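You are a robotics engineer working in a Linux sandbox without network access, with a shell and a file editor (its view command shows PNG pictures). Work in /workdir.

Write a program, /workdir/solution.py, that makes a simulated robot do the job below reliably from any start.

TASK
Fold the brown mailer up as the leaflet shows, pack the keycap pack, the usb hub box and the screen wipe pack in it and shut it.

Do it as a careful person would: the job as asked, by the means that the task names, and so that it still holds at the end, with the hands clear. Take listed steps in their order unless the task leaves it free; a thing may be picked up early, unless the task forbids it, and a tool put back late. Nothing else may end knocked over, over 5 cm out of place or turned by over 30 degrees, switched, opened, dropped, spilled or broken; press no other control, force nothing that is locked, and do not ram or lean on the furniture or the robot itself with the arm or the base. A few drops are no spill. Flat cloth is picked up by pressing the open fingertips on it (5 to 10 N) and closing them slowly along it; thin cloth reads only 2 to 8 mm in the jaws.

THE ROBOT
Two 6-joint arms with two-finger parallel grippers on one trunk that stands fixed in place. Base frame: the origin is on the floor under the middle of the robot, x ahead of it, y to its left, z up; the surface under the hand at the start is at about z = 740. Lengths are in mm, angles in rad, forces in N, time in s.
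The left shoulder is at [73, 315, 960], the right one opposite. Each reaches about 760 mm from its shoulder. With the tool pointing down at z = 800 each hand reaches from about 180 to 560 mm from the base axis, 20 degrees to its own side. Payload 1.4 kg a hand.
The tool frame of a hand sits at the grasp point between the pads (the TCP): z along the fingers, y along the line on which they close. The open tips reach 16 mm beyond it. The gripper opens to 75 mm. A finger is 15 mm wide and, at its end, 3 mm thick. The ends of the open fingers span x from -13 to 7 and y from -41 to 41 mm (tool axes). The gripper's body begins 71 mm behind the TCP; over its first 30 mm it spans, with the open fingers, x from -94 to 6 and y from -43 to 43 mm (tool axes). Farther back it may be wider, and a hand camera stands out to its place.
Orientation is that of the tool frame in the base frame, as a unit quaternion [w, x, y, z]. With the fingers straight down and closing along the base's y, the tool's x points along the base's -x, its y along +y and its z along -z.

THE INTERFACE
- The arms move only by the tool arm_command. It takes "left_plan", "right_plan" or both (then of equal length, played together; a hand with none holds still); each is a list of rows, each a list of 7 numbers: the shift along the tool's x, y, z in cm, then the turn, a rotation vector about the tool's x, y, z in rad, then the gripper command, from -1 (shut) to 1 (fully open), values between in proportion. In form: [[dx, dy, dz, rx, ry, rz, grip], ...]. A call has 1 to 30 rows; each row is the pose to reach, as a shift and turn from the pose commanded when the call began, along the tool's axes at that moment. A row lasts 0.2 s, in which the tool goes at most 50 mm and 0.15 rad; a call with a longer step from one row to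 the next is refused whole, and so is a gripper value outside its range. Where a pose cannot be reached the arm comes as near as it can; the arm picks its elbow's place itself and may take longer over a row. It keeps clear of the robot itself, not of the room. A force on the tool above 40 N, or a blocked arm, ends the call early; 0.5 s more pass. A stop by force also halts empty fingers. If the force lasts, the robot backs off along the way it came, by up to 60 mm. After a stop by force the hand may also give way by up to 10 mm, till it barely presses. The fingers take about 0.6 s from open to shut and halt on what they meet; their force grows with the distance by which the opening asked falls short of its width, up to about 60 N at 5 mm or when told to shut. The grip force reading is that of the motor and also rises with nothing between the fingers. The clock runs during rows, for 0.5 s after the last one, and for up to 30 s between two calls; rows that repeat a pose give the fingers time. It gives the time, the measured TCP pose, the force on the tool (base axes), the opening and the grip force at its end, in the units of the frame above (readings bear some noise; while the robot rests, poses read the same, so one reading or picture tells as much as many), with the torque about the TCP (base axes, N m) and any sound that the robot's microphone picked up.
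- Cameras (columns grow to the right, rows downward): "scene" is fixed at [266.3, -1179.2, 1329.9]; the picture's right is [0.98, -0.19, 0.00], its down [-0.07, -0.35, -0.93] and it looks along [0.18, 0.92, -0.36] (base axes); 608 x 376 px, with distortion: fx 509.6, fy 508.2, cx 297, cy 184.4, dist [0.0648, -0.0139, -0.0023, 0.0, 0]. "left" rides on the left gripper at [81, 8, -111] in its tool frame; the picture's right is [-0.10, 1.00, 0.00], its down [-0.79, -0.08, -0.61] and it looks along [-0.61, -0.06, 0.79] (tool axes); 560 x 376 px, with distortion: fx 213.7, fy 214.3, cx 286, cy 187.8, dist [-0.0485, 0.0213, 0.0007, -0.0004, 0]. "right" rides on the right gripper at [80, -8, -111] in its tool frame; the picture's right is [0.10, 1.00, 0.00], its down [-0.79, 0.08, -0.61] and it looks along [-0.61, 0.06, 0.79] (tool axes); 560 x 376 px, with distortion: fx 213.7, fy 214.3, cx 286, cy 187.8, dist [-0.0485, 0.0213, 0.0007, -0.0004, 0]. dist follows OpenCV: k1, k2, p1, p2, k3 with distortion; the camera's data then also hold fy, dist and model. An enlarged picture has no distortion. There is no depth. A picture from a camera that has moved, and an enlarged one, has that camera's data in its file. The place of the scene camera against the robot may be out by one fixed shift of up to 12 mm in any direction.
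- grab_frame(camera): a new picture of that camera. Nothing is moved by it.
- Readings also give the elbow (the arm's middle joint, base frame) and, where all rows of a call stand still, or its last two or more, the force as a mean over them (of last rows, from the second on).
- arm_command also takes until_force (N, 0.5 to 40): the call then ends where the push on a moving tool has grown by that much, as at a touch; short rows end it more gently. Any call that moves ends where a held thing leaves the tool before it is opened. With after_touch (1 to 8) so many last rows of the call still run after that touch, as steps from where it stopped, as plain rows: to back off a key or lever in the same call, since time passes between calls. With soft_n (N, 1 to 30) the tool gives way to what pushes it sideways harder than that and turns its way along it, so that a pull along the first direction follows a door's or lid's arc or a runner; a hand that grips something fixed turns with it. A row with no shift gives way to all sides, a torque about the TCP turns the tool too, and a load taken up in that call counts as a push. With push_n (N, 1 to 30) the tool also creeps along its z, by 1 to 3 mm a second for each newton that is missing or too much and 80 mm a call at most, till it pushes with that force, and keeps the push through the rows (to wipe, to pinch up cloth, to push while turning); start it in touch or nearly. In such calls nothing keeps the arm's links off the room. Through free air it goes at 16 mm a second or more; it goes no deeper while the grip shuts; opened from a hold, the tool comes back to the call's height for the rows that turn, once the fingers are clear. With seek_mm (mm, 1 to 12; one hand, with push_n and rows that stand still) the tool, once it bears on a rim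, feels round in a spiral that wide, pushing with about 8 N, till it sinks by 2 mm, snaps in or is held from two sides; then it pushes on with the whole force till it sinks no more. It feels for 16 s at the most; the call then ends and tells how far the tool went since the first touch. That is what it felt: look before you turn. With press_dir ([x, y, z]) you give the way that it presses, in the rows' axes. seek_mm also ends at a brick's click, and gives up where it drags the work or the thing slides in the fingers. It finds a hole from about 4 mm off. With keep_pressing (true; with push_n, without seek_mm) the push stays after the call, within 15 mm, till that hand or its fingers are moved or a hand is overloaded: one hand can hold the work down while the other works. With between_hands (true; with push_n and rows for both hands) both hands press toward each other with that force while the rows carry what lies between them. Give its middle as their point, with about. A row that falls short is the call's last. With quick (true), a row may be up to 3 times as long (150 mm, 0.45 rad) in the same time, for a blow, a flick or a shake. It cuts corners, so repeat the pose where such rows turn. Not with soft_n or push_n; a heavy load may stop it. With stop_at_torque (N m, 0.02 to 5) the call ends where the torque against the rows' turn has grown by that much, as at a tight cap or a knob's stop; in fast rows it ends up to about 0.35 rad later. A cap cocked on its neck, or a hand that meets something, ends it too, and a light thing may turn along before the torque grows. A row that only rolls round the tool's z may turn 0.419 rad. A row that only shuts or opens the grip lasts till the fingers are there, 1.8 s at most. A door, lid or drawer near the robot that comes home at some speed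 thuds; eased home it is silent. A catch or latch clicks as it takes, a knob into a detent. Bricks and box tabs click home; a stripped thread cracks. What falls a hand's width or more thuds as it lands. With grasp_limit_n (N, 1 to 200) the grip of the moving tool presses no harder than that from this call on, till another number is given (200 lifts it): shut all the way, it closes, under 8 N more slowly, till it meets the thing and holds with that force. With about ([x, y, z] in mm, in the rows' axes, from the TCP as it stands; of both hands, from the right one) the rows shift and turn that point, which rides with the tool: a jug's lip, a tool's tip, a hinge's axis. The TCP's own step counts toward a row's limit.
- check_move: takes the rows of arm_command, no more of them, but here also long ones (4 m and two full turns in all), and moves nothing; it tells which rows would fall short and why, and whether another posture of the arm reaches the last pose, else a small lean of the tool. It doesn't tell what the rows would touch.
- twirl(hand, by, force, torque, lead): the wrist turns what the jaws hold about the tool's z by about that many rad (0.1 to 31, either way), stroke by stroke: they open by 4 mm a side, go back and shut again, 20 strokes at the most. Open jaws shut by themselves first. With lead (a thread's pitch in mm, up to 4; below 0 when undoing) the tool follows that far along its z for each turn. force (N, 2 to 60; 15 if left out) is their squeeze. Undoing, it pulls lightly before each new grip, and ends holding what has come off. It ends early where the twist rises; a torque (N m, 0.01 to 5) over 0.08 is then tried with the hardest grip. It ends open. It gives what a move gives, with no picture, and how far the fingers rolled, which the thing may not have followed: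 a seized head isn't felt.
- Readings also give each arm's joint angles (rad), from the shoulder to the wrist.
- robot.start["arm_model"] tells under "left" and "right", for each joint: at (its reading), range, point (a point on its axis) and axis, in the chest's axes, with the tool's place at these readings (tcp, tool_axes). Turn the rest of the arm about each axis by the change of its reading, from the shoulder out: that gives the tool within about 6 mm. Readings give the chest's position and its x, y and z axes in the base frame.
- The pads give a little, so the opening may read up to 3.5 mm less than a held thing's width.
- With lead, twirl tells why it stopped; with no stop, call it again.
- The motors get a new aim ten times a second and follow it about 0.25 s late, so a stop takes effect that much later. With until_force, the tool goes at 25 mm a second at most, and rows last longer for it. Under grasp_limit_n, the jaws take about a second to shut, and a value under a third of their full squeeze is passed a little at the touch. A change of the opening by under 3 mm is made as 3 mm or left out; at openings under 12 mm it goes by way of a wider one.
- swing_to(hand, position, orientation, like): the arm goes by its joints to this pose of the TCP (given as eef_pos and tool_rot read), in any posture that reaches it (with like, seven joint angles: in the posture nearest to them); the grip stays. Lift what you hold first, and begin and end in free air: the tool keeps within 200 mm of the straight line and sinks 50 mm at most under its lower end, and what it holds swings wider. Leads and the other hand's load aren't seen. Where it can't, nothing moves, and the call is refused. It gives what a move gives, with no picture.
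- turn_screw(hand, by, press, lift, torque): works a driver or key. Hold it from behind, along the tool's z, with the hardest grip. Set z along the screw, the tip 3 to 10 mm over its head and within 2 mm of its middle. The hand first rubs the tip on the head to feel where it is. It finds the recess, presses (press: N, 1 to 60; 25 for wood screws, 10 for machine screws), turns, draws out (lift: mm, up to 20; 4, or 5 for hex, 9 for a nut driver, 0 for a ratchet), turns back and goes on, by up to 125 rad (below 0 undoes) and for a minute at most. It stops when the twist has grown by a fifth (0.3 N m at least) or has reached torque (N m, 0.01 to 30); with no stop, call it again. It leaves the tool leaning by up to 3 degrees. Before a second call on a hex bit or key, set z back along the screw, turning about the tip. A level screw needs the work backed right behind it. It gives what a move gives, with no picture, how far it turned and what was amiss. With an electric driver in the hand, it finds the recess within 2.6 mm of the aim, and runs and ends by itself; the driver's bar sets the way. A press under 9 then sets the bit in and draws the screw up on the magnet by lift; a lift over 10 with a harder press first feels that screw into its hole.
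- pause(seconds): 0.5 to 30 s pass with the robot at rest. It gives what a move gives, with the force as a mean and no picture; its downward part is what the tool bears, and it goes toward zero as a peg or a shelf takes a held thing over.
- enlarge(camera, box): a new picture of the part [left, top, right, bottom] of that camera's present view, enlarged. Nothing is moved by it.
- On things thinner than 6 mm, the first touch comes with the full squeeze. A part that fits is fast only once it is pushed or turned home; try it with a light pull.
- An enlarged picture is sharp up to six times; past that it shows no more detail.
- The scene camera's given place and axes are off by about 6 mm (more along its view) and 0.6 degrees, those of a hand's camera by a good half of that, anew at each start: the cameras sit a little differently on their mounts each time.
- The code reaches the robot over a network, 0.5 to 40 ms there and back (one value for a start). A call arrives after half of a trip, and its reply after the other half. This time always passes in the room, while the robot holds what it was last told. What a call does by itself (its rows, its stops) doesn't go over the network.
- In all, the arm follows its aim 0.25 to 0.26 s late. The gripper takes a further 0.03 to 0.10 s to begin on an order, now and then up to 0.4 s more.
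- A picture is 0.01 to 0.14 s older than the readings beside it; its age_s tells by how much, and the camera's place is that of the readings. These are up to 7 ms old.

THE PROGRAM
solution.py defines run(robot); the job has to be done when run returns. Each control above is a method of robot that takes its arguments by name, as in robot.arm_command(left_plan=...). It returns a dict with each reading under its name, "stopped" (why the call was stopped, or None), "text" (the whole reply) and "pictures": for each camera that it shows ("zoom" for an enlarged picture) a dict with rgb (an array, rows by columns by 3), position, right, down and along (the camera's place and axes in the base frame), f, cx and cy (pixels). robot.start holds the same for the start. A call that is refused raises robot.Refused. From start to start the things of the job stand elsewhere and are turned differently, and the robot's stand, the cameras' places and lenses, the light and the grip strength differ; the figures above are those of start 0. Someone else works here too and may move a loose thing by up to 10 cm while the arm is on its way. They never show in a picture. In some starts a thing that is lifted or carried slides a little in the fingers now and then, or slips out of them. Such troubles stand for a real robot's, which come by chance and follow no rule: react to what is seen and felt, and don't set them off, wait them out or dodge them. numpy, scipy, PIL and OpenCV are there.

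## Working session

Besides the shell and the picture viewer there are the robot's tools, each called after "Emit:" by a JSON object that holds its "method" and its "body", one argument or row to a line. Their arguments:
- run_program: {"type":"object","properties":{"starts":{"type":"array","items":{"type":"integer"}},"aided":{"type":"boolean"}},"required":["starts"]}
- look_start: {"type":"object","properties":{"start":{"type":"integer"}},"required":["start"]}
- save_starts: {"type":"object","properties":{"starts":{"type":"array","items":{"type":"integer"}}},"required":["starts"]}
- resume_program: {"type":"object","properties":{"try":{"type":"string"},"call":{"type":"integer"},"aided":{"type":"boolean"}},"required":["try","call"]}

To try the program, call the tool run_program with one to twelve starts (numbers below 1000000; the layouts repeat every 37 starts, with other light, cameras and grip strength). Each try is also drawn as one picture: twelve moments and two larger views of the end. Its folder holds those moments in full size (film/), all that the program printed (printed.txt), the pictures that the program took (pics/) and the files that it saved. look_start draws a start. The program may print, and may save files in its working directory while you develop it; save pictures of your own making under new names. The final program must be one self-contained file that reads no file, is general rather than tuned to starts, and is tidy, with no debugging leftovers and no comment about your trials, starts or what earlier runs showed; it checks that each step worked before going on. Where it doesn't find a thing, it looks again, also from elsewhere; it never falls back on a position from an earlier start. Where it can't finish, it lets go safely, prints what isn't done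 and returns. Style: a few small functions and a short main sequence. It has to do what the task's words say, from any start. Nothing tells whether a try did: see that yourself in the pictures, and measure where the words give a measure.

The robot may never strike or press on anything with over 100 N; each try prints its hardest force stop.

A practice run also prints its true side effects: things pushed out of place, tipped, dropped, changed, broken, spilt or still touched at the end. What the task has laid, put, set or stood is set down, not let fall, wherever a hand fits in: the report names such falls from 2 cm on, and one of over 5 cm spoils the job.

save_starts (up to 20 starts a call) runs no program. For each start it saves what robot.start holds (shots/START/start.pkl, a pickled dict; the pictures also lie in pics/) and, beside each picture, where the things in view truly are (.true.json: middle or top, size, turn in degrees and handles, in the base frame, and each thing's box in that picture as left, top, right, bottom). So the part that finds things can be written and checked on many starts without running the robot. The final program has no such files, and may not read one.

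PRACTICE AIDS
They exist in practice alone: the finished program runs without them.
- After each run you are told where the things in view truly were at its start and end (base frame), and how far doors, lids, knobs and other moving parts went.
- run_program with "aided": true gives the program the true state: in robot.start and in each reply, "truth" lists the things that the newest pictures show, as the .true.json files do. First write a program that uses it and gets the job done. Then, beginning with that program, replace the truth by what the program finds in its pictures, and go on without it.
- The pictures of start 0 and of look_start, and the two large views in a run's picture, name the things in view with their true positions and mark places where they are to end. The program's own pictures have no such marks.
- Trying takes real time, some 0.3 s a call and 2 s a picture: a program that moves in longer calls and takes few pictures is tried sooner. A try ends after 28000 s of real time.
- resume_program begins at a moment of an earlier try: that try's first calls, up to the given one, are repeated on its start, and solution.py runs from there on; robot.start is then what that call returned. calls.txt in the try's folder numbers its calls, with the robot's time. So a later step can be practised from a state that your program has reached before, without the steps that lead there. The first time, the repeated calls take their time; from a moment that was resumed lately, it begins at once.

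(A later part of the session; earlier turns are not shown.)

```bash
cd /workdir && wc -l src/*.py && cat src/core.py
```

```text
  304 src/core.py
  297 src/job.py
   99 src/model.py
  206 src/see.py
  465 src/steps.py
 1371 total
"""Folds a roll-end mailer, packs three things in it and shuts it."""
import copy
import re
from contextlib import contextmanager, suppress
from itertools import product

import cv2
import numpy as np
from scipy.ndimage import map_coordinates
from scipy.optimize import least_squares
from scipy.spatial.transform import Rotation

TABLE = 740.0
CARD = 3.0
LEFT, RIGHT = 1, -1


class Trouble(Exception):
    """A step could not be done."""


# ---------------------------------------------------------------- geometry

def sin(degrees):
    return np.sin(np.radians(degrees))


def cos(degrees):
    return np.cos(np.radians(degrees))


def rotation(vector):
    return cv2.Rodrigues(np.array(vector, float))[0]


def rotvec(matrix):
    return Rotation.from_matrix(matrix).as_rotvec()


def about_z(degrees):
    return rotation([0, 0, np.radians(degrees)])


def unit(v):
    return v / np.linalg.norm(v, axis=-1, keepdims=True)


# -------------------------------------------------------------------- arms

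LINKS = np.array([[20, 0, 0], [0, 0, 264], [245, 0, 60], [74, 0, 0], [0, 0, 0], [166.3, 0, -44]])
JOINT_AXES = (2, 1, 1, 1, 2, 0)
LOWER = np.array([-2.58, -1.535, -1.535, -1.535, -1.535, -2.059])
UPPER = np.array([2.58, 2.059, 1.483, 1.535, 1.535, 2.059])
FLANGE = np.array([[0, 0, 1.0], [0, 1, 0], [-1, 0, 0]])
STIFFNESS = np.array([80, 80, 80, 10, 10, 10.0])  # N m / rad
FRICTION = np.array([7.7, 11.5, 18, 21, 18, 15]) / 1000  # rad by which a joint trails its command
LOAD_FRICTION = np.array([0, 2, 0, 7, 0, 0]) / 1000  # and for each N m that it bears
SAG = np.array([0, 4, 1, 1, 0, 0]) / 1000
TIP = 16.0
CAMERA = np.array([90, 0, -122])  # the back of a hand's camera in the tool frame
TRUNK = 180.0  # how far ahead that must stay to clear the robot's own platform
# Mean and spread (mm, mrad) of the terms by which a hand differs from its readings, as in error_terms.
ERROR_PRIOR = np.array([
    (-2, 8), (0, 8), (-7, 4), (0, 35), (12, 30), (0, 35),  # joint zeros
    (-3, .2), (-1.6, .5), (-.5, .2), (-2.7, 1.4), (-2.2, 1.7), (-2.8, 2.7),  # backlash
    (-1.3, 1), (0, 1.3), (6.7, 1), (3.2, 1), (0, 1), (-.6, 1),  # joint scales
    (1.5, .3), (0, .3), (6.4, 1.5), (6.7, 1.8), (1.7, .1), (1.7, .1),  # bending and play under weight
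    (0, 12), (-1, 10), (-2.7, 2), (0, 3), (-15.5, 7),  # seat of the shoulder
    (-1.8, .3), (0, .3), (-1.4, .5), (0, 2.5), (-2, 1),  # seat of the hand
    (-2.5, .1), (-2.7, .1), (-.8, .1)])  # link lengths


def chain(side, q):
    """The tool's place and axes, and each joint's place and axis."""
    p, R, points, axes = np.array([60, 300.0 * side, 960]), np.eye(3), [], []
    for angle, axis, link in zip(q, JOINT_AXES, LINKS):
        points.append(p)
        axes.append(R[:, axis])
        R = R @ rotation(np.eye(3)[axis] * angle)
        p = p + R @ link
    return p, R @ FLANGE, np.array(points), np.array(axes)


def solve_joints(side, p, R):
    """Joint angles for a tool pose; the arm is left stretched where it cannot reach."""
    wrist = p - 166.3 * R[:, 2] - 44 * R[:, 0] - [60, 300 * side, 960]
    pan = np.arctan2(wrist[1], wrist[0])
    M = rotation([0, 0, -pan]) @ R @ FLANGE.T
    pitch = np.pi / 2 - np.arctan2(M[0, 0], -M[2, 0])
    r, z = np.hypot(*wrist[:2]) - 20 - 74 * np.cos(pitch), wrist[2] + 74 * np.sin(pitch)
    upper, fore = np.linalg.norm(LINKS[1:3], axis=1)
    span = np.clip(np.hypot(r, z), 20, upper + fore - .1)
    shoulder = np.arctan2(r, z) - np.arccos((upper ** 2 + span ** 2 - fore ** 2) / (2 * upper * span))
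    elbow = np.arctan2(245, -60) - np.arccos((upper ** 2 + fore ** 2 - span ** 2) / (2 * upper * fore))
    return np.array([pan, shoulder, elbow, pitch - shoulder - elbow,
                     np.arcsin(np.clip(M[1, 0], -1, 1)), np.arctan2(-M[1, 2], M[1, 1])])


def joint_room(q):
    """How far the posture is from a joint's limit or a stretched elbow."""
    return min((q - LOWER).min(), (UPPER - q).min(), q[2] + 1.1)


def statics(side, q):
    """The tool's Jacobian, and the torque of the arm's own weight at each joint."""
    p, R, P, axes = chain(side, q)
    centres = [*(P[1:4] + P[2:5]) / 2, P[4] + 20 * R[:, 2], P[4] + 75 * R[:, 2]]
    weight = np.zeros(6)
    for n, (centre, mass) in enumerate(zip(centres, (1.47, .98, .47, .4, .55)), 2):
        arm = centre - P[:n]
        weight[:n] += mass * 9.81e-3 * (arm[:, 0] * axes[:n, 1] - arm[:, 1] * axes[:n, 0])
    return np.vstack([np.cross(axes, p - P).T, axes.T]), weight


def error_terms(side, q, drive):
    """Shift and turn of the true hand for one unit of each term of ERROR_PRIOR."""
    p, R, P, _ = chain(side, q)
    J, weight = statics(side, q)
    J, one, none = J / 1000, np.eye(3), np.zeros((3, 3))
    return np.hstack([
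        J, J * drive, J * q, (J * weight)[:, 1:5], (J * np.tanh(weight / .05))[:, 3:5],
        np.vstack([one, none]), np.vstack([np.cross(one, p - P[0]).T, one])[:, :2] / 1000,
        np.vstack([R, none]), np.vstack([none, R])[:, :2] / 1000,
        np.vstack([unit(P[2:5] - P[1:4]).T, none])])


def attitude(side, yaw, pitch, roll, tilt=0):
    """Tool axes: camera turned outward by yaw; wrist leant to the camera by pitch, sideways by roll, to the robot by tilt."""
    lean = rotation(np.radians([-side * roll, 0, 0])) @ rotation(np.radians([0, -pitch, 0]))
    return rotation(np.radians([0, -tilt, 0])) @ about_z(-side * yaw) @ lean @ np.diag([-1.0, 1, -1])


class Aim:
    """Where a hand is to be: the middle of its fingertips, its axes, its opening, and the force and torque it exerts."""

    def __init__(self, tip, axes, width=0.0, push=(0, 0, 0), twist=(0, 0, 0)):
        self.axes, self.width = axes, width
        self.tip, self.push, self.twist = np.array([tip, push, twist], float)

    def but(self, shift=(0, 0, 0), width=None, push=(0, 0, 0)):
        return Aim(self.tip + shift, self.axes, self.width if width is None else width, push)

    def toward(self, other, share):
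        turn = rotation(rotvec(other.axes @ self.axes.T) * share)
        return Aim(self.tip + (other.tip - self.tip) * share, turn @ self.axes,
                   self.width + (other.width - self.width) * share, self.push + (other.push - self.push) * share,
                   self.twist + (other.twist - self.twist) * share)

    def camera(self):
        return self.tip + self.axes @ (CAMERA - (0, 0, TIP))

    def rows_to(self, other, step):
        turn = np.linalg.norm(rotvec(other.axes @ self.axes.T))
        return int(np.ceil(max(1, np.linalg.norm(other.tip - self.tip) / step, turn / (.1 if step < 15 else .2))))


class Arm:
    """One arm: what it was told, where it truly is, and how to command it past its friction."""

    def __init__(self, side, reading):
        self.side, self.name = side, "left" if side == LEFT else "right"
        self.terms, self.load, self.clicked = ERROR_PRIOR[:, 0].copy(), None, False
        self.certainty = np.diag(ERROR_PRIOR[:, 1] ** -2.0)
        self.read(reading)
        self.restart(self.q, self.width)

    def read(self, reading):
        w, x, y, z = reading[self.name + "_tool_rot"]
        axes = Rotation.from_quat([x, y, z, w]).as_matrix()
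        self.q = solve_joints(self.side, np.array(reading[self.name + "_eef_pos"]), axes)
        self.width = reading[self.name + "_width"]

    def restart(self, command, width):
        self.command, self.sent, self.wanted, self.drive = command, command, self.q, np.zeros(6)
        self.aim, self.trim = Aim(self.tip(), self.pose()[1], width), np.zeros(3)

    def present_terms(self):
        drive = np.clip((self.command - self.q) / (FRICTION + [0, .018, 0, .004, 0, 0]), -1, 1)
        return error_terms(self.side, self.q, drive)

    def pose(self):
        p, R = chain(self.side, self.q)[:2]
        error = self.present_terms() @ self.terms
        return p + error[:3], rotation(error[3:]) @ R

    def tip(self):
        p, R = self.pose()
        return p + TIP * R[:, 2]

    def learn(self, miss, covariance, centre):
        """Improves the error terms from a shift and turn about `centre` by which the hand was seen to be off."""
        terms = self.present_terms()
        terms[:3] += np.cross(terms[3:].T, centre - self.pose()[0]).T
        weighted = terms.T @ np.linalg.inv(covariance + np.diag([.6] * 3 + [.0025] * 3) ** 2)
        self.certainty = self.certainty + weighted @ terms
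        self.terms = self.terms + np.linalg.solve(self.certainty, weighted @ miss)

    def joints(self, aim, drive=0):
        p = aim.tip - TIP * aim.axes[:, 2]
        q = solve_joints(self.side, p, aim.axes)
        for _ in range(2):
            error = error_terms(self.side, q, drive) @ self.terms
            q = solve_joints(self.side, p - error[:3], rotation(-error[3:]) @ aim.axes)
        return q

    def reaches(self, *aims):
        for q in map(self.joints, aims):
            p, R = chain(self.side, q)[:2]
            if joint_room(q) < .08 or p[0] + R[0] @ CAMERA - 20 * abs(R[0, 1]) < TRUNK:
                return False
        return True

    def eased(self, aim):
        """The aim, with the tool turned to point away from the shoulder as little as is needed to reach it."""
        bearing = np.arctan2(aim.tip[1] - 300 * self.side, aim.tip[0] - 60)
        easy = Aim(aim.tip, rotation([0, 0, bearing]) @ attitude(self.side, 0, 55, 0), aim.width, aim.push)
        for share in np.arange(0, .33, .02):
            if joint_room(self.joints(aim.toward(easy, share))) > .05:
                return aim.toward(easy, share)
        raise Trouble(f"the {self.name} arm does not reach")

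    def advance(self, aim):
        """Takes the next aim of a path and gives the joint angles and the opening to command for it."""
        q = self.joints(aim.but(self.trim))
        self.drive = np.clip(self.drive + (q - self.wanted) / .003, -1, 1)
        J, weight = statics(self.side, q)
        lead = FRICTION + LOAD_FRICTION * abs(weight) - self.terms[6:12] / 1000
        command = q + self.drive * lead - SAG + J.T @ np.r_[aim.push, aim.twist] / 1000 / STIFFNESS
        self.aim, self.wanted, self.command = aim, q, np.clip(command, LOWER + .01, UPPER - .01)
        return self.command, aim.width

    def rows(self, commands):
        """The rows for these joint angles and openings, from the pose that was sent last."""
        p0, R0 = chain(self.side, self.sent)[:2]
        rows = []
        for self.sent, width in commands:
            p, R = chain(self.side, self.sent)[:2]
            grip = min(width / 37.5 - 1, 1) if width > 6 else -1
            rows.append([float(v) for v in (*R0.T @ (p - p0) / 10, *rotvec(R0.T @ R), grip)])
        return rows


class Body:
    """Both arms."""

    def __init__(self, robot, arms):
        self.robot, self.arms = robot, arms

    def take(self, reply):
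        for arm in self.arms:
            arm.read(reply)
        return reply

    def wait(self, seconds):
        self.take(self.robot.pause(seconds=seconds))

    def go(self, ways, step=8, **options):
        """Leads each arm through its aims in straight lines, at `step` mm a row."""
        paths = {arm: [arm.aim] for arm in ways}
        for aims in zip(*(map(arm.eased, way) for arm, way in ways.items())):
            count = max(path[-1].rows_to(aim, step) for path, aim in zip(paths.values(), aims))
            for path, aim in zip(paths.values(), aims):
                path += [path[-1].toward(aim, k / count) for k in range(1, count + 1)]
        self.play({arm: [arm.advance(aim) for aim in path[1:]] for arm, path in paths.items()}, options)

    def travel(self, ways):
        """A quick move through free air that eases off at its end."""
        eased = {}
        for arm, (*before, last) in ways.items():
            arm.trim = np.zeros(3)
            eased[arm] = before + [[arm.aim, *before][-1].toward(last, share) for share in (.8, .92, .98, 1)]
        self.go(eased, 30)

    def follow(self, ways, step=6, most=12, repeats=0):
        """Like go, but after each aim makes up for what the hands fell short by, up to `most` mm."""
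        for aims in zip(*ways.values()):
            for _ in range(1 + repeats):
                self.go({arm: [aim] for arm, aim in zip(ways, aims)}, step)
                misses = [arm.aim.tip - arm.tip() for arm in ways]
                for arm, miss in zip(ways, misses):
                    arm.trim = np.clip(arm.trim + .7 * miss, -most, most)
                if np.abs(misses).max() < 2:
                    break

    def play(self, commands, options):
        """Sends the commands. A stop for card that slid off a finger is no reason not to go on."""
        stops, done, count = 0, 0, max(map(len, commands.values()))
        while done < count:
            plans = {arm.name + "_plan": arm.rows(commands.get(arm, [(arm.command, arm.aim.width)] * count)[done:done + 30])
                     for arm in self.arms if arm in commands or arm.sent is not arm.command}
            reply = self.take(self.robot.arm_command(quick=True, **plans, **options))
            options = {}
            for arm in commands:
                arm.clicked |= "click" in reply["text"]
            if not reply["stopped"] and "out of reach" not in reply["text"]:
                done += 30
                continue
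            for arm in self.arms:
                if reply["stopped"] or arm.name + " hand out of reach" in reply["text"]:
                    arm.sent = arm.q
            slid = re.search(r"row (\d+).*left the tool", reply["stopped"] or "")
            if not slid or stops > 8 or any(arm.load for arm in commands):
                raise Trouble(reply["stopped"] or "a move fell short")
            stops, done = stops + 1, done + int(slid[1]) - 1
```

```bash
cd /workdir && cat src/steps.py
```

```text
# ------------------------------------------------------------------ folding

SPRING_BACK = .58  # the share of its deepest fold that a crease keeps, about
EARS = ("back ear", 1), ("front ear", -1)
DWELL = 12  # seconds for which a fold is held so that it sets
# v, z, roll, opening and push of the inner finger as it takes a side wall over and down
RAISE_PATH = (120, 100, 32, 75, -1, 0), (80, 104, 30, 75, -1, -.5)
ROLL_PATH = ((53, 90, 30, 75, -1, -1.5), (42, 70, 22, 66, 0, -2),
             (46, 45, 8, 54, 1, -1.5), (50, 25, 3, 48, 1, 0), (58, 15, 0, 40, 0, 0), (70, 15, 0, 27, 0, 0), (80, 16, 0, 16, 0, 0))
# angles of the lid and of its tuck flap, and the push on the flap and along it, as the lid comes down
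SHUT_PATH = ((5, 90, 3.3, 0, 40), (16, 93, 3.3, .5), (27, 96, 3.3, .8), (38, 102, 3.3, 1.4), (49, 108, 3.3, 1.9),
             (57, 109, 3.3, 1.9), (63, 109, 3, 1.9), (69, 106, 2.5, 1.9))


def overfold(hand, crease, fold, least, first, most, place=LOOKOUT):
    """Folds a crease farther and farther past its place till it springs back to no less than `least`."""
    folds, top, hand.job.unsure = hand.job.mailer.folds, first, [crease]
    for _ in range(4):
        if folds[crease] >= least:
            return
        fold(top)
        folds[crease] = SPRING_BACK * top
        hand.look(crease, place=place)
        if folds[crease] < .4 * top:
            break
        top = min(most, top * (least + 3) / folds[crease])
    if folds[crease] < least - 4:
        raise Trouble(f"the {crease} crease stays at {folds[crease]:.0f} degrees")


def at_back(hand, angle, bend=1.0, inward=1.0, out=0):
    """The open fingers astride the lid's wing, the far one behind it, as the back wall stands at this angle."""
    def by_angle(*values):
        return np.interp(angle, (10, 40, 80, 100, 125, 155), values)
    lean, along = by_angle(-2, 8, 20, 15, 5, 5), angle + 4 * bend
    slope, overlap = max(lean, angle + 7 * bend - 90), min(16, 70 * sin(min(hand.job.mailer.folds["back"], 90)) - 4)
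    edge = folded(("wing", LEFT), (216.3 + out, 100 + .37 * out, 0), 4 * bend, 7 * bend, angle)
    edge += overlap * np.array([sin(slope), 0, -cos(slope)])
    point = edge + (folded("lid", (152, 79, -2), 7, angle) - edge) * by_angle(0, 0, 0, 0, 1, 1)
    inward, onward = by_angle(5, 3, 1.5, 1.5, 1, 0) * inward, by_angle(1.5, 1.5, 1.2, 1.2, 1.8, 4.5) * bend
    du, dz = arc_push(along, inward, onward)
    return hand.at(point, (by_angle(62, 65, 85, 95, 107, 107), by_angle(36, 36, 42, 48, 56, 56), -lean), 70,
                   (du, -inward * by_angle(.37, .2, 0, 0, 0, 0), dz), 1)


def arc_push(angle, inward, onward):
    """Level and upward part of a push toward the hinge of a panel at this angle and around it."""
    return -inward * cos(angle) - onward * sin(angle), onward * cos(angle) - inward * sin(angle)


def pry(hand, at_edge, inward, onward, top):
    """Lifts a flat panel by a finger pad pressed on its edge, and holds it up so that it then stays off the table."""
    hand.travel(at_edge(0, 0, 0, 10).but((0, 0, 25)))
    hand.go(at_edge(0, 0, 0, 8), at_edge(0, 0, -3, 8), step=5)
    hand.trim[2] = (hand.tip() - hand.aim.tip)[2]
    hand.go(at_edge(0, 0, -.5, 8), at_edge(0, 2, -1, 0), *[at_edge(0, 4, -1, 0)] * 2, step=5)
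    way = unit(hand.aim.push * (1, 1, 0))
    hand.trim += way * np.clip((hand.tip() - hand.aim.tip) @ way, 0, 8)
    hand.go(*[at_edge(0, *push, 0) for push in ((1.5, -4), (1.5, -4), (inward, -4), (inward, -2), (inward, 0))])
    hand.go(*[at_edge(angle, inward, onward * min(1, angle / 12), 0) for angle in np.linspace(2, top, 8)], step=4)
    hand.job.wait(8)
    hand.go(at_edge(.75 * top, inward, onward, 0), at_edge(.55 * top, inward / 2, 0, 0), at_edge(.5 * top, 0, 0, 0),
            at_edge(.5 * top, 0, 0, 18), step=5)


def lift_back(hand):
    def at_edge(angle, inward, onward, out, pitch=None):
        bend = min(.65 * angle, 10)
        edge = folded(("wing", LEFT), (216.3 + out, 100 + .37 * out, 0), .6 * bend, bend, angle) + (0, 0, 3)
        du, dz = arc_push(angle + bend / 2, inward, onward)
        return hand.at(edge, (66, pitch or least_pitch, 5, min(angle + bend, 32)), 66, (du, -.37 * inward, dz), 1)
    least_pitch = next((pitch for pitch in (26, 30, 34) if hand.reaches(at_edge(0, 0, 0, 10, pitch).but((0, 0, 25)))), 38)
    pry(hand, at_edge, 5, 1.2, 42)
    hand.job.mailer.folds["back"] = 18
    hand.look("back")


def push_back(hand, top):
    """Takes the lid's wing between the open fingers and pushes the back wall up to this angle."""
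    rest = hand.job.mailer.folds["back"]
    hand.travel(at_back(hand, .88 * rest, 0, 0, 30).but((0, 0, 40 * cos(rest))))
    hand.go(at_back(hand, .88 * rest, 0, 0, 20), at_back(hand, .88 * rest, 0, 0), *[at_back(hand, rest, 0)] * 2,
            *[at_back(hand, angle) for angle in np.linspace(rest + 10, top, 10)], step=9)


def fold_back(hand, top):
    push_back(hand, top)
    hand.follow(*[at_back(hand, top)] * 3, most=10)
    hand.job.wait(DWELL)
    hand.trim[:] = 0
    hand.go(*[at_back(hand, angle) for angle in np.linspace(top, .72 * top, 6)], at_back(hand, .6 * top, .3, 0),
            at_back(hand, .5 * top, 0, 0, 5), at_back(hand, .5 * top, 0, 0, 40), step=10)


def raise_back(job):
    """Raises the back wall half way, so that the lid is clear of the table."""
    hand, folds = job.hand(LEFT), job.mailer.folds
    place_mailer(job, job.first_site)
    with hand.other.holding((-5, 35, 6), (90, 28, -12), (2, 0, -20)):
        if folds["back"] < 5:
            lift_back(hand)
        if folds["back"] < 5:
            raise Trouble("the lid did not come off the table")
        overfold(hand, "back", lambda top: fold_back(hand, top), 33, 72, 74)


def stand_back(job):
    hand = job.hand(LEFT)
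    place_mailer(job, np.minimum(job.site, (job.mailer.place[0], 0, 0)))
    with hand.other.holding((0, 178, 6), (90, 35, 0), (0, 0, -20), 70, 70):
        overfold(hand, "back", lambda top: fold_back(hand, top), 82, 149, 153)


def at_front(hand, angle, inward, onward, out, overlap):
    """The open fingers astride the front wall's edge, the near one `overlap` behind it."""
    lean = np.interp(angle, (100, 140), (-10, -18))
    slope, (du, dz) = max(lean, angle - 90), arc_push(angle, inward, onward)
    point = folded("front", (-119 - out, 42, 0), angle) - overlap * np.array([sin(slope), 0, cos(slope)])
    return hand.at(point, (90, np.interp(angle, (20, 90), (25, 38)), lean), 36, (-du, 0, dz), -1)


def tip_up(hand):
    """Lifts the blank by its upright lid while the front wall is held flat, which bends that wall's crease."""
    def on_wing(rise, pull=0.0):
        return hand.at((113 * cos(rise) - 48, 96, 120 + 113 * sin(rise)), (90, 45, 0), 0, (0, 0, pull))
    push_back(hand, 80)
    hand.go(*[on_wing(9)] * 4, *[on_wing(rise, 3) for rise in range(12, 65, 4)], step=9)
    hand.job.wait(8)
    hand.go(on_wing(45, 2), on_wing(35, 1), on_wing(25))
    hand.go(*[at_back(hand, angle, bend, 0, out).but(hand.job.mailer.axes @ (-8, 0, 38))
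              for angle, bend, out in ((80, .5, 0), (65, 0, 0), (60, 0, 5), (60, 0, 45))])
    hand.job.mailer.folds.update(front=20, back=42)


def fold_front(hand, top):
    def at_wall(angle, inward=1, onward=1.0, out=0):
        return at_front(hand, angle, inward * np.interp(angle, (20, 60, 100), (7, 2, 0)),
                        onward * np.interp(angle, (20, 125, 150), (4, 3.5, 7)), out, min(12, 62 * sin(rest) - 3))
    rest = hand.job.mailer.folds["front"]
    hand.travel(at_front(hand, rest, 0, 0, 16, 0).but((0, 0, 15)))
    hand.go(at_wall(rest, 0, 0, 10), at_wall(rest, 0, 0), at_wall(rest, 1, 0), at_wall(rest, 1, .25), step=5)
    hand.go(*[at_wall(angle) for angle in np.linspace(rest + 10, top, 12)], step=4)
    hand.job.wait(DWELL)
    hand.go(*[at_wall(angle, 0, .25) for angle in np.linspace(top, .6 * top, 6)],
            at_wall(.48 * top, 0, 0, 2), at_wall(.5 * top, 0, 0, 35), step=6)


def stand_front(job):
    hand, folds = job.hand(RIGHT), job.mailer.folds
    place_mailer(job, np.array([max(365, job.table_edge + 100), 0, 0]))
    if folds["front"] < 12:
        with hand.holding((-71, 15, 6), (90, 22, -7), (0, 0, -22)):
            tip_up(hand.other)
        hand.look("front", "back")
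    if folds["front"] < 12:
        raise Trouble("the front wall did not come off the table")
    with hand.other.holding((22, 25, 6), (75, 30, 22), (-5, 0, -22)):
        overfold(hand, "front", lambda top: fold_front(hand, top), 79, 141, 144)


def holding_front(hand):
    hand.look()
    return hand.holding((-56.5, 52, 43), (90, 35, 0), (0, 0, -18), 44, aside=-58 * cos(hand.job.mailer.folds["front"]))


def holding_side(hand):
    return hand.holding((-10, 91.5, 70), (0, 20, 33), (0, 0, -14))


def fold_ear(hand, name, end):
    """Sweeps an ear inward with the shut fingers; `end` is 1 at the back and -1 at the front."""
    def at_ear(angle, reach=37, z=None):
        point = (end * (57.5 - reach * sin(angle) + 5 * cos(angle)), 90 + reach * cos(angle) + 5 * sin(angle),
                 z or np.interp(angle, (50, 110), (25, 33)))
        return hand.at(point, (11, np.interp(angle, (10, 100), (10, 50)), 41) if end > 0 else (90, 50, 0))
    hand.travel(at_ear(50, 75, 100), *[at_ear(angle, 75, 45) for angle in (50, 10, -35)])
    hand.follow(*map(at_ear, np.linspace(-35, 151 + 7 * end, 12)))
    hand.check_free()
    hand.job.wait(DWELL)
    hand.go(*map(at_ear, (125, 105, 85, 60)), at_ear(50, 75, 50), at_ear(50, 75, 100), step=10)
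    hand.job.mailer.folds[name, hand.side] = 85


def fold_ears(job, side):
    hand, folds = job.hand(side), job.mailer.folds
    job.unsure = [(name, side) for name, _ in EARS]
    with holding_front(hand.other):
        for name, end in EARS:
            if folds[name, side] < 45:
                fold_ear(hand, name, end)
        hand.look(*job.unsure)
        if min(map(folds.get, job.unsure)) < 45:
            raise Trouble("an ear still sticks out")


def lean_lid(hand):
    """Pinches the lid, stands the back wall upright and leans the lid back, so that the side walls pass its wings."""
    def at_lid(lid, back, width=0, v=84, pull=0.0):
        return hand.at(folded("lid", (148, v, 1.5), lid, back), (90, 62, 0, lid + back - 90), width, (-pull, 0, 0))
    rest = [hand.job.mailer.folds[name] for name in ("lid", "back")]
    hand.travel(at_lid(*rest, 40, 175).but((-30, 0, 40)), at_lid(*rest, 40, 155))
    hand.follow(at_lid(*rest, 40, 135), at_lid(*rest, 40), step=10)
    hand.go(*[at_lid(*rest)] * 3)
    hand.follow(at_lid(rest[0], 92, pull=1), at_lid(-10, 92, pull=2.5), at_lid(-27, 92, pull=3), step=4, most=8)
    hand.job.wait(4)
    hand.go(at_lid(-18, 92, pull=2), at_lid(-9, 92, pull=.5), *[at_lid(-9, 90, 30)] * 3, at_lid(-9, 90, 30, 160))
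    hand.look("back", "lid")


def tip_sideways(hand):
    """Rolls the box by its front wall onto the far side wall, which bends that wall's crease."""
    def rolled(angle):
        turn = rotation(np.radians(angle) * hand.side * hand.job.mailer.axes[:, 0])
        return Aim(hinge + turn @ (hold.tip - hinge) + (0, hand.side * angle, 0), turn @ hold.axes, 0, (0, 0, -1))
    hold, hinge = hand.aim, hand.job.mailer.world((0, -93.3 * hand.side, 0))
    hand.other.rest()
    hand.go(*map(rolled, np.linspace(0, 47, 11)))
    hand.job.wait(8)
    hand.go(*map(rolled, np.linspace(47, 4, 10)))
    hand.follow(rolled(2), rolled(0), most=5)
    hand.go(rolled(0).toward(hold, .4), hold)


def raise_side(hand):
    """Gets the shut fingers under the side wall's edge and lifts it half way."""
    def edge(angle):
        return folded(("inner", LEFT), (-5, 224.5, 0), folds["inner", hand.side], folds["top", hand.side], angle)

    def under_edge(angle, inward=1, onward=1, out=0):
        point = edge(angle) + (0, 3 + out, 0) - min(18, edge(rest)[2] - 5) * np.array([0, cos(63), sin(63)])
        return hand.at(point, (0, 35, 38), 0, (0, *arc_push(angle, inward, onward)))
    folds = hand.job.mailer.folds
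    rest = folds["outer", hand.side]
    if edge(rest)[2] < 15:
        raise Trouble("the side wall did not come off the table")
    hand.travel(under_edge(rest + 10, 0, 0, 30).but((0, 0, 20)))
    hand.follow(under_edge(rest, 0, 0, 20), under_edge(rest, 0, 0, 5), under_edge(rest, 0, 0), most=8)
    hand.go(*[under_edge(angle) for angle in np.linspace(rest, 45, 3)], step=5)
    hand.trim[:] = 0


def roll_side(hand):
    """Rolls the side wall up, over the ears and down into the box."""
    def aims(*path):
        return [hand.at((np.interp(z, (25, 88), (11, 2)), v, z), (0, 43, roll), width, (0, *push), -1)
                for v, z, roll, width, *push in path]
    folds = hand.job.mailer.folds
    if folds["top", hand.side] + folds["inner", hand.side] < 40:
        raise_side(hand)
    else:
        hand.travel(*aims((170, 110, 32, 75, 0, 0)))
    for path in (RAISE_PATH, ROLL_PATH):
        hand.go(*aims(*path), step=5)
        hand.check_free()


def latch_side(hand):
    """Presses on the double wall with the palm while the fingers close it and let go, so that its tabs drop into their slots."""
    def astride(z, width, force=0):
        aim = hand.at((18, 89.8 - max(0, width - 10) / 4, z), (0, 44, 0), width, (0, 0, -force))
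        aim.twist = np.cross(aim.push, 63 * aim.axes[:, 2])
        return aim

    def press():
        hand.go(*[astride(22, 15)] * 3, *[astride(15, 15, force) for force in range(0, 17, 2)], step=4)
    press()
    for force in (10, 12, 14, 16, 16):
        if not hand.clicked:
            hand.go(*[astride(15, 8, 16)] * 5, *[astride(15, 8, force)] * 2)
            hand.go(*[astride(15, 15, force)] * 5)
            press()
    if not hand.clicked:
        raise Trouble("the tabs did not click")
    press()
    hand.go(astride(15, 15, 6), astride(24, 30), astride(40, 30), astride(85, 30).but((-14, 0, 0)),
            astride(100, 30).but((-14, 40 * hand.side, 0)))


def fold_side(job, side):
    hand, folds = job.hand(side), job.mailer.folds
    job.unsure = [(name, side) for name in ("outer", "top", "inner")]
    if hand.clicked:
        return folds.update(dict.fromkeys(job.unsure, 90))
    with holding_front(hand.other):
        for ears in ([], EARS):
            if folds["outer", side] < 10:
                for ear in ears:
                    fold_ear(hand, *ear)
                tip_sideways(hand.other)
                hand.look(("outer", side))
        if folds["back"] < 83 or folds["back"] + folds["lid"] > 92:
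            lean_lid(hand)
        roll_side(hand)
        folds.update({(name, side): 90 for name in ("outer", "top", "inner", "front ear", "back ear")}, front=90, back=89)
        latch_side(hand)


def fold_tuck(job):
    """Pinches the tuck flap from the side and rolls it over, which also leans the lid back."""
    def at_flap(angle, lid, width=0, v=58):
        return hand.at(folded("tuck", (247.5, v, 1.5), angle, lid, 89), (90, 65, 0, angle + lid - 1), width)

    def fold(top):
        rest, lid, end = folds["tuck"], folds["lid"], max(60, .57 * top)
        hand.travel(at_flap(rest, lid, 40, 150).but((-50, 0, 20)), at_flap(rest, lid, 40, 110))
        hand.follow(at_flap(rest, lid, 40, 90), at_flap(rest, lid, 40), step=10)
        hand.go(*[at_flap(rest, lid)] * 3,
                *[at_flap(angle, min(lid, (angle - 30) / (top - 30) * (74 - top))) for angle in np.linspace(rest, top, 12)])
        job.wait(5)
        hand.go(*[at_flap(*each) for each in np.linspace((top, 74 - top), (end, -18), 5)],
                *[at_flap(end, -18, 30)] * 2, at_flap(end, -18, 30, 130))
    hand, folds = job.hand(LEFT), job.mailer.folds
    with holding_front(hand.other):
        overfold(hand, "tuck", fold, *((57, 115, 130) if folds["wing", LEFT] < 30 else (46, 78, 80)))


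def fold_wing(job, side):
    """Sweeps a wing of the lid inward and squeezes it against the lid."""
    def at_wing(angle, push=0.0, reach=43):
        point = folded(("wing", LEFT), (161.6, 82.3 + reach, -2.5), angle, folds["lid"] + 2 * push * cos(angle), 90)
        return hand.at(point, (88, 60, 0, folds["lid"] - 2), 50, (-push * cos(angle), -push * sin(angle), 0), -1)

    def squeeze(gap, behind=0, v=48):
        return hand.at(folded("lid", (159, v, -behind), folds["lid"], 90), (88, 67, 0, folds["lid"] - 2), gap, finger=1)

    def fold(top):
        rest = folds["wing", side]
        hand.travel(at_wing(60, 0, 110), at_wing(rest - 20, 0, 80))
        hand.follow(at_wing(rest - 25), *[at_wing(angle, min(3, (angle - rest) / 5)) for angle in np.linspace(rest + 5, 125, 7)],
                    most=15)
        hand.trim[:] = 0
        hand.go(squeeze(35), squeeze(25), *[squeeze(12)] * 2, step=6)
        job.wait(.5 + (top - 150) / 2)
        hand.go(squeeze(20, 0, 53), squeeze(28, 0, 60), squeeze(36, 2, 66), squeeze(44, 4, 72), squeeze(52, 6, 78),
                squeeze(62, 8, 86), *[squeeze(75, 10, 95)] * 2, squeeze(75, 10, 150))
        hand.check_free()
    hand, folds = job.hand(side), job.mailer.folds
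    with holding_front(hand.other):
        overfold(hand, ("wing", side), fold, 80, 150, 180, FRONT_LOOKOUT)


def fold_flaps(job):
    folds = job.mailer.folds
    if folds["tuck"] < 42:
        fold_tuck(job)
    for side in (LEFT, RIGHT):
        if folds["wing", side] < 76:
            fold_wing(job, side)


# ------------------------------------------------------ packing and shutting

PACKING_WAYS = (-38, -38, 3), (19, 6, 9), (56, 46, 11)


def put_in(job, pack, first, last, hover):
    """Lowers the pack into the box `first` to the left of its middle, and slides it up to its neighbour, to `last`."""
    def at_place(v, above, back=0):
        aim = hand.at((4, v * hand.side, CARD + GRIP_HEIGHT + hover + above), (0, min(pitch, 36), -.27 * v * hand.side))
        return aim.but(-back * aim.axes[:, 2])
    for tries_left in (2, 1, 0):
        if any(is_packed(pack, job.mailer, view) for view in job.look()):
            return
        if not tries_left:
            raise Trouble(f"the {pack.name} does not stay in the box")
        hand, pitch = take(job, pack, PACKING_PITCHES)
        with holding_side(hand.other):
            hand.go(hand.aim.but((0, 0, 40)), step=10)
            hand.trim[:] = 0
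            hand.go(*[hand.at(point, (0, min(pitch, 36), 0)) for point in ((-20, 210, 100), (-48, 145, 105))],
                    at_place(first, 22, 85), at_place(first, 22, 45), step=16)
            hand.follow(at_place(first, 12, 20), at_place(first, 10), most=8)
            hand.follow(at_place(first, 0), at_place(last, 0), step=3, most=10, repeats=2)
            release(hand, 6)
            hand.go(*[at_place(last, *each).but(width=hand.aim.width) for each in ((10, 10), (10, 110))])


def lower_lid(hand):
    """Pulls the lid down by its tuck flap, which is kept bent so that it goes in behind the front wall."""
    def at_flap(lid, tuck, inward=0.0, along=0.0, reach=38, off=0):
        tilt = max(0, lid - 25)
        point = folded("tuck", (229.5 + reach, 15, -off), tuck, lid, 91) + (0, 0, 3.5 * cos(tilt))
        push = (-inward * cos(lid + tuck) - along * cos(lid), 0, -inward * sin(lid + tuck) - along * sin(lid))
        return hand.at(point, (90, 30, 0, tilt), 46, push, -1)

    def on_lid(lid, tilt, force):
        return hand.at(folded("lid", (195.6, 15, 0), lid, 91) + (0, 0, 3.5), (90, 30, 0, tilt), 50, (0, 0, -force), 1)
    rest = np.array([hand.job.mailer.folds[name] for name in ("lid", "tuck")])
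    hand.travel(hand.at((0, 170, 225), (90, 30, 0), 46), at_flap(*rest, off=25))
    hand.follow(at_flap(*rest, reach=42, off=5), at_flap(*rest, 1, 0, 42), at_flap(*rest + (8, 15), 3, -.8, 41),
                *[at_flap(*each) for each in SHUT_PATH if each[0] > rest[0] + 8], most=10)
    hand.trim[:] = 0
    hand.go(on_lid(70, 35, 2), on_lid(78, 15, 3), on_lid(87, -3, 3), step=4)
    hand.go(hand.aim.but((0, 0, 25)), step=6)


def shut(job):
    hand, folds, job.unsure = job.hand(LEFT), job.mailer.folds, ["lid", "tuck"]
    job.look("tuck")
    if folds["lid"] < 10:
        fold_flaps(job)
    with holding_side(hand.other):
        if folds["lid"] < 60:
            lower_lid(hand)
        press = hand.at((-30, 15, 69), (90, 30, 0), 20)
        hand.go(press.but((0, 0, 30)), press, press.but(push=(0, 0, -5)), step=6)
        job.wait(DWELL)
        hand.go(press, press.but((0, 0, 40)), step=4)
    folds.update(lid=90, tuck=90)
    job.look("lid", place=LOW_LOOKOUT)
    if folds["lid"] < 85:
        raise Trouble("the lid stands open")


# ------------------------------------------------------------------ the job

def let_go(job):
    """Eases off and draws the hands out, the one that holds the mailer last; a pack is put back where it lay."""
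    for hand in sorted(job.arms, key=lambda hand: hand is job.holder):
        pack, hand.load = hand.load, None
        hand.restart(hand.sent, hand.aim.width)
        carries, width = pack and hand.width > pack.size[1] - 6, min(75, hand.width + 20)
        aim = hand.aim.but(width=0 if carries else width)
        backs = [aim.but((0, 0, 70 - back) - back * aim.axes[:, 2]) for back in (55, 35, 15, 0) if hand is not job.holder]
        back = next(filter(hand.reaches, backs), aim.but((0, 0, 50)))
        with suppress(Trouble):
            if aim.tip[2] < TABLE + 190:
                hand.go(*[hand.aim] * 3, *[aim] * 3, back, hand.above(back, max(0, TABLE + 170 - back.tip[2])))
            if carries:
                hand.go(hand.grasp.but((0, 0, 100), 0), hand.grasp.but(width=0), *[hand.grasp] * 3, hand.above(hand.grasp, 120))
            hand.go(hand.aim, grasp_limit_n=200)
        p, R = chain(hand.side, hand.sent)[:2]
        with suppress(job.robot.Refused):
            job.take(job.robot.swing_to(hand=hand.name, position=p.tolist(),
                                        orientation=np.roll(Rotation.from_matrix(R).as_quat(), 1).tolist()))
        hand.restart(hand.sent, hand.aim.width)
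    job.holder = None


def attempt(job, step, *arguments):
    """Does a step; where it goes wrong, lets go, looks and begins it again."""
    for tries_left in (3, 2, 1, 0):
        try:
            if tries_left < 3 and step is not survey:
                job.look(*job.unsure)
            return step(job, *arguments)
        except (Trouble, job.robot.Refused):
            let_go(job)
            if not tries_left:
                raise


def steps(job):
    return [("find the things", survey),
            *[("set the packs aside", make_room, pack) for pack in job.packs],
            ("raise the lid", raise_back),
            ("stand the front wall up", stand_front),
            ("stand the back wall up", stand_back),
            *[("fold the ears in", fold_ears, side) for side in (LEFT, RIGHT)],
            *[("roll the side walls in", fold_side, side) for side in (RIGHT, LEFT)],
            ("fold the lid's flaps", fold_flaps),
            *[(f"pack the {pack.name}", put_in, pack, *way) for pack, way in zip(job.packs, PACKING_WAYS)],
            ("shut the lid", shut)]
```

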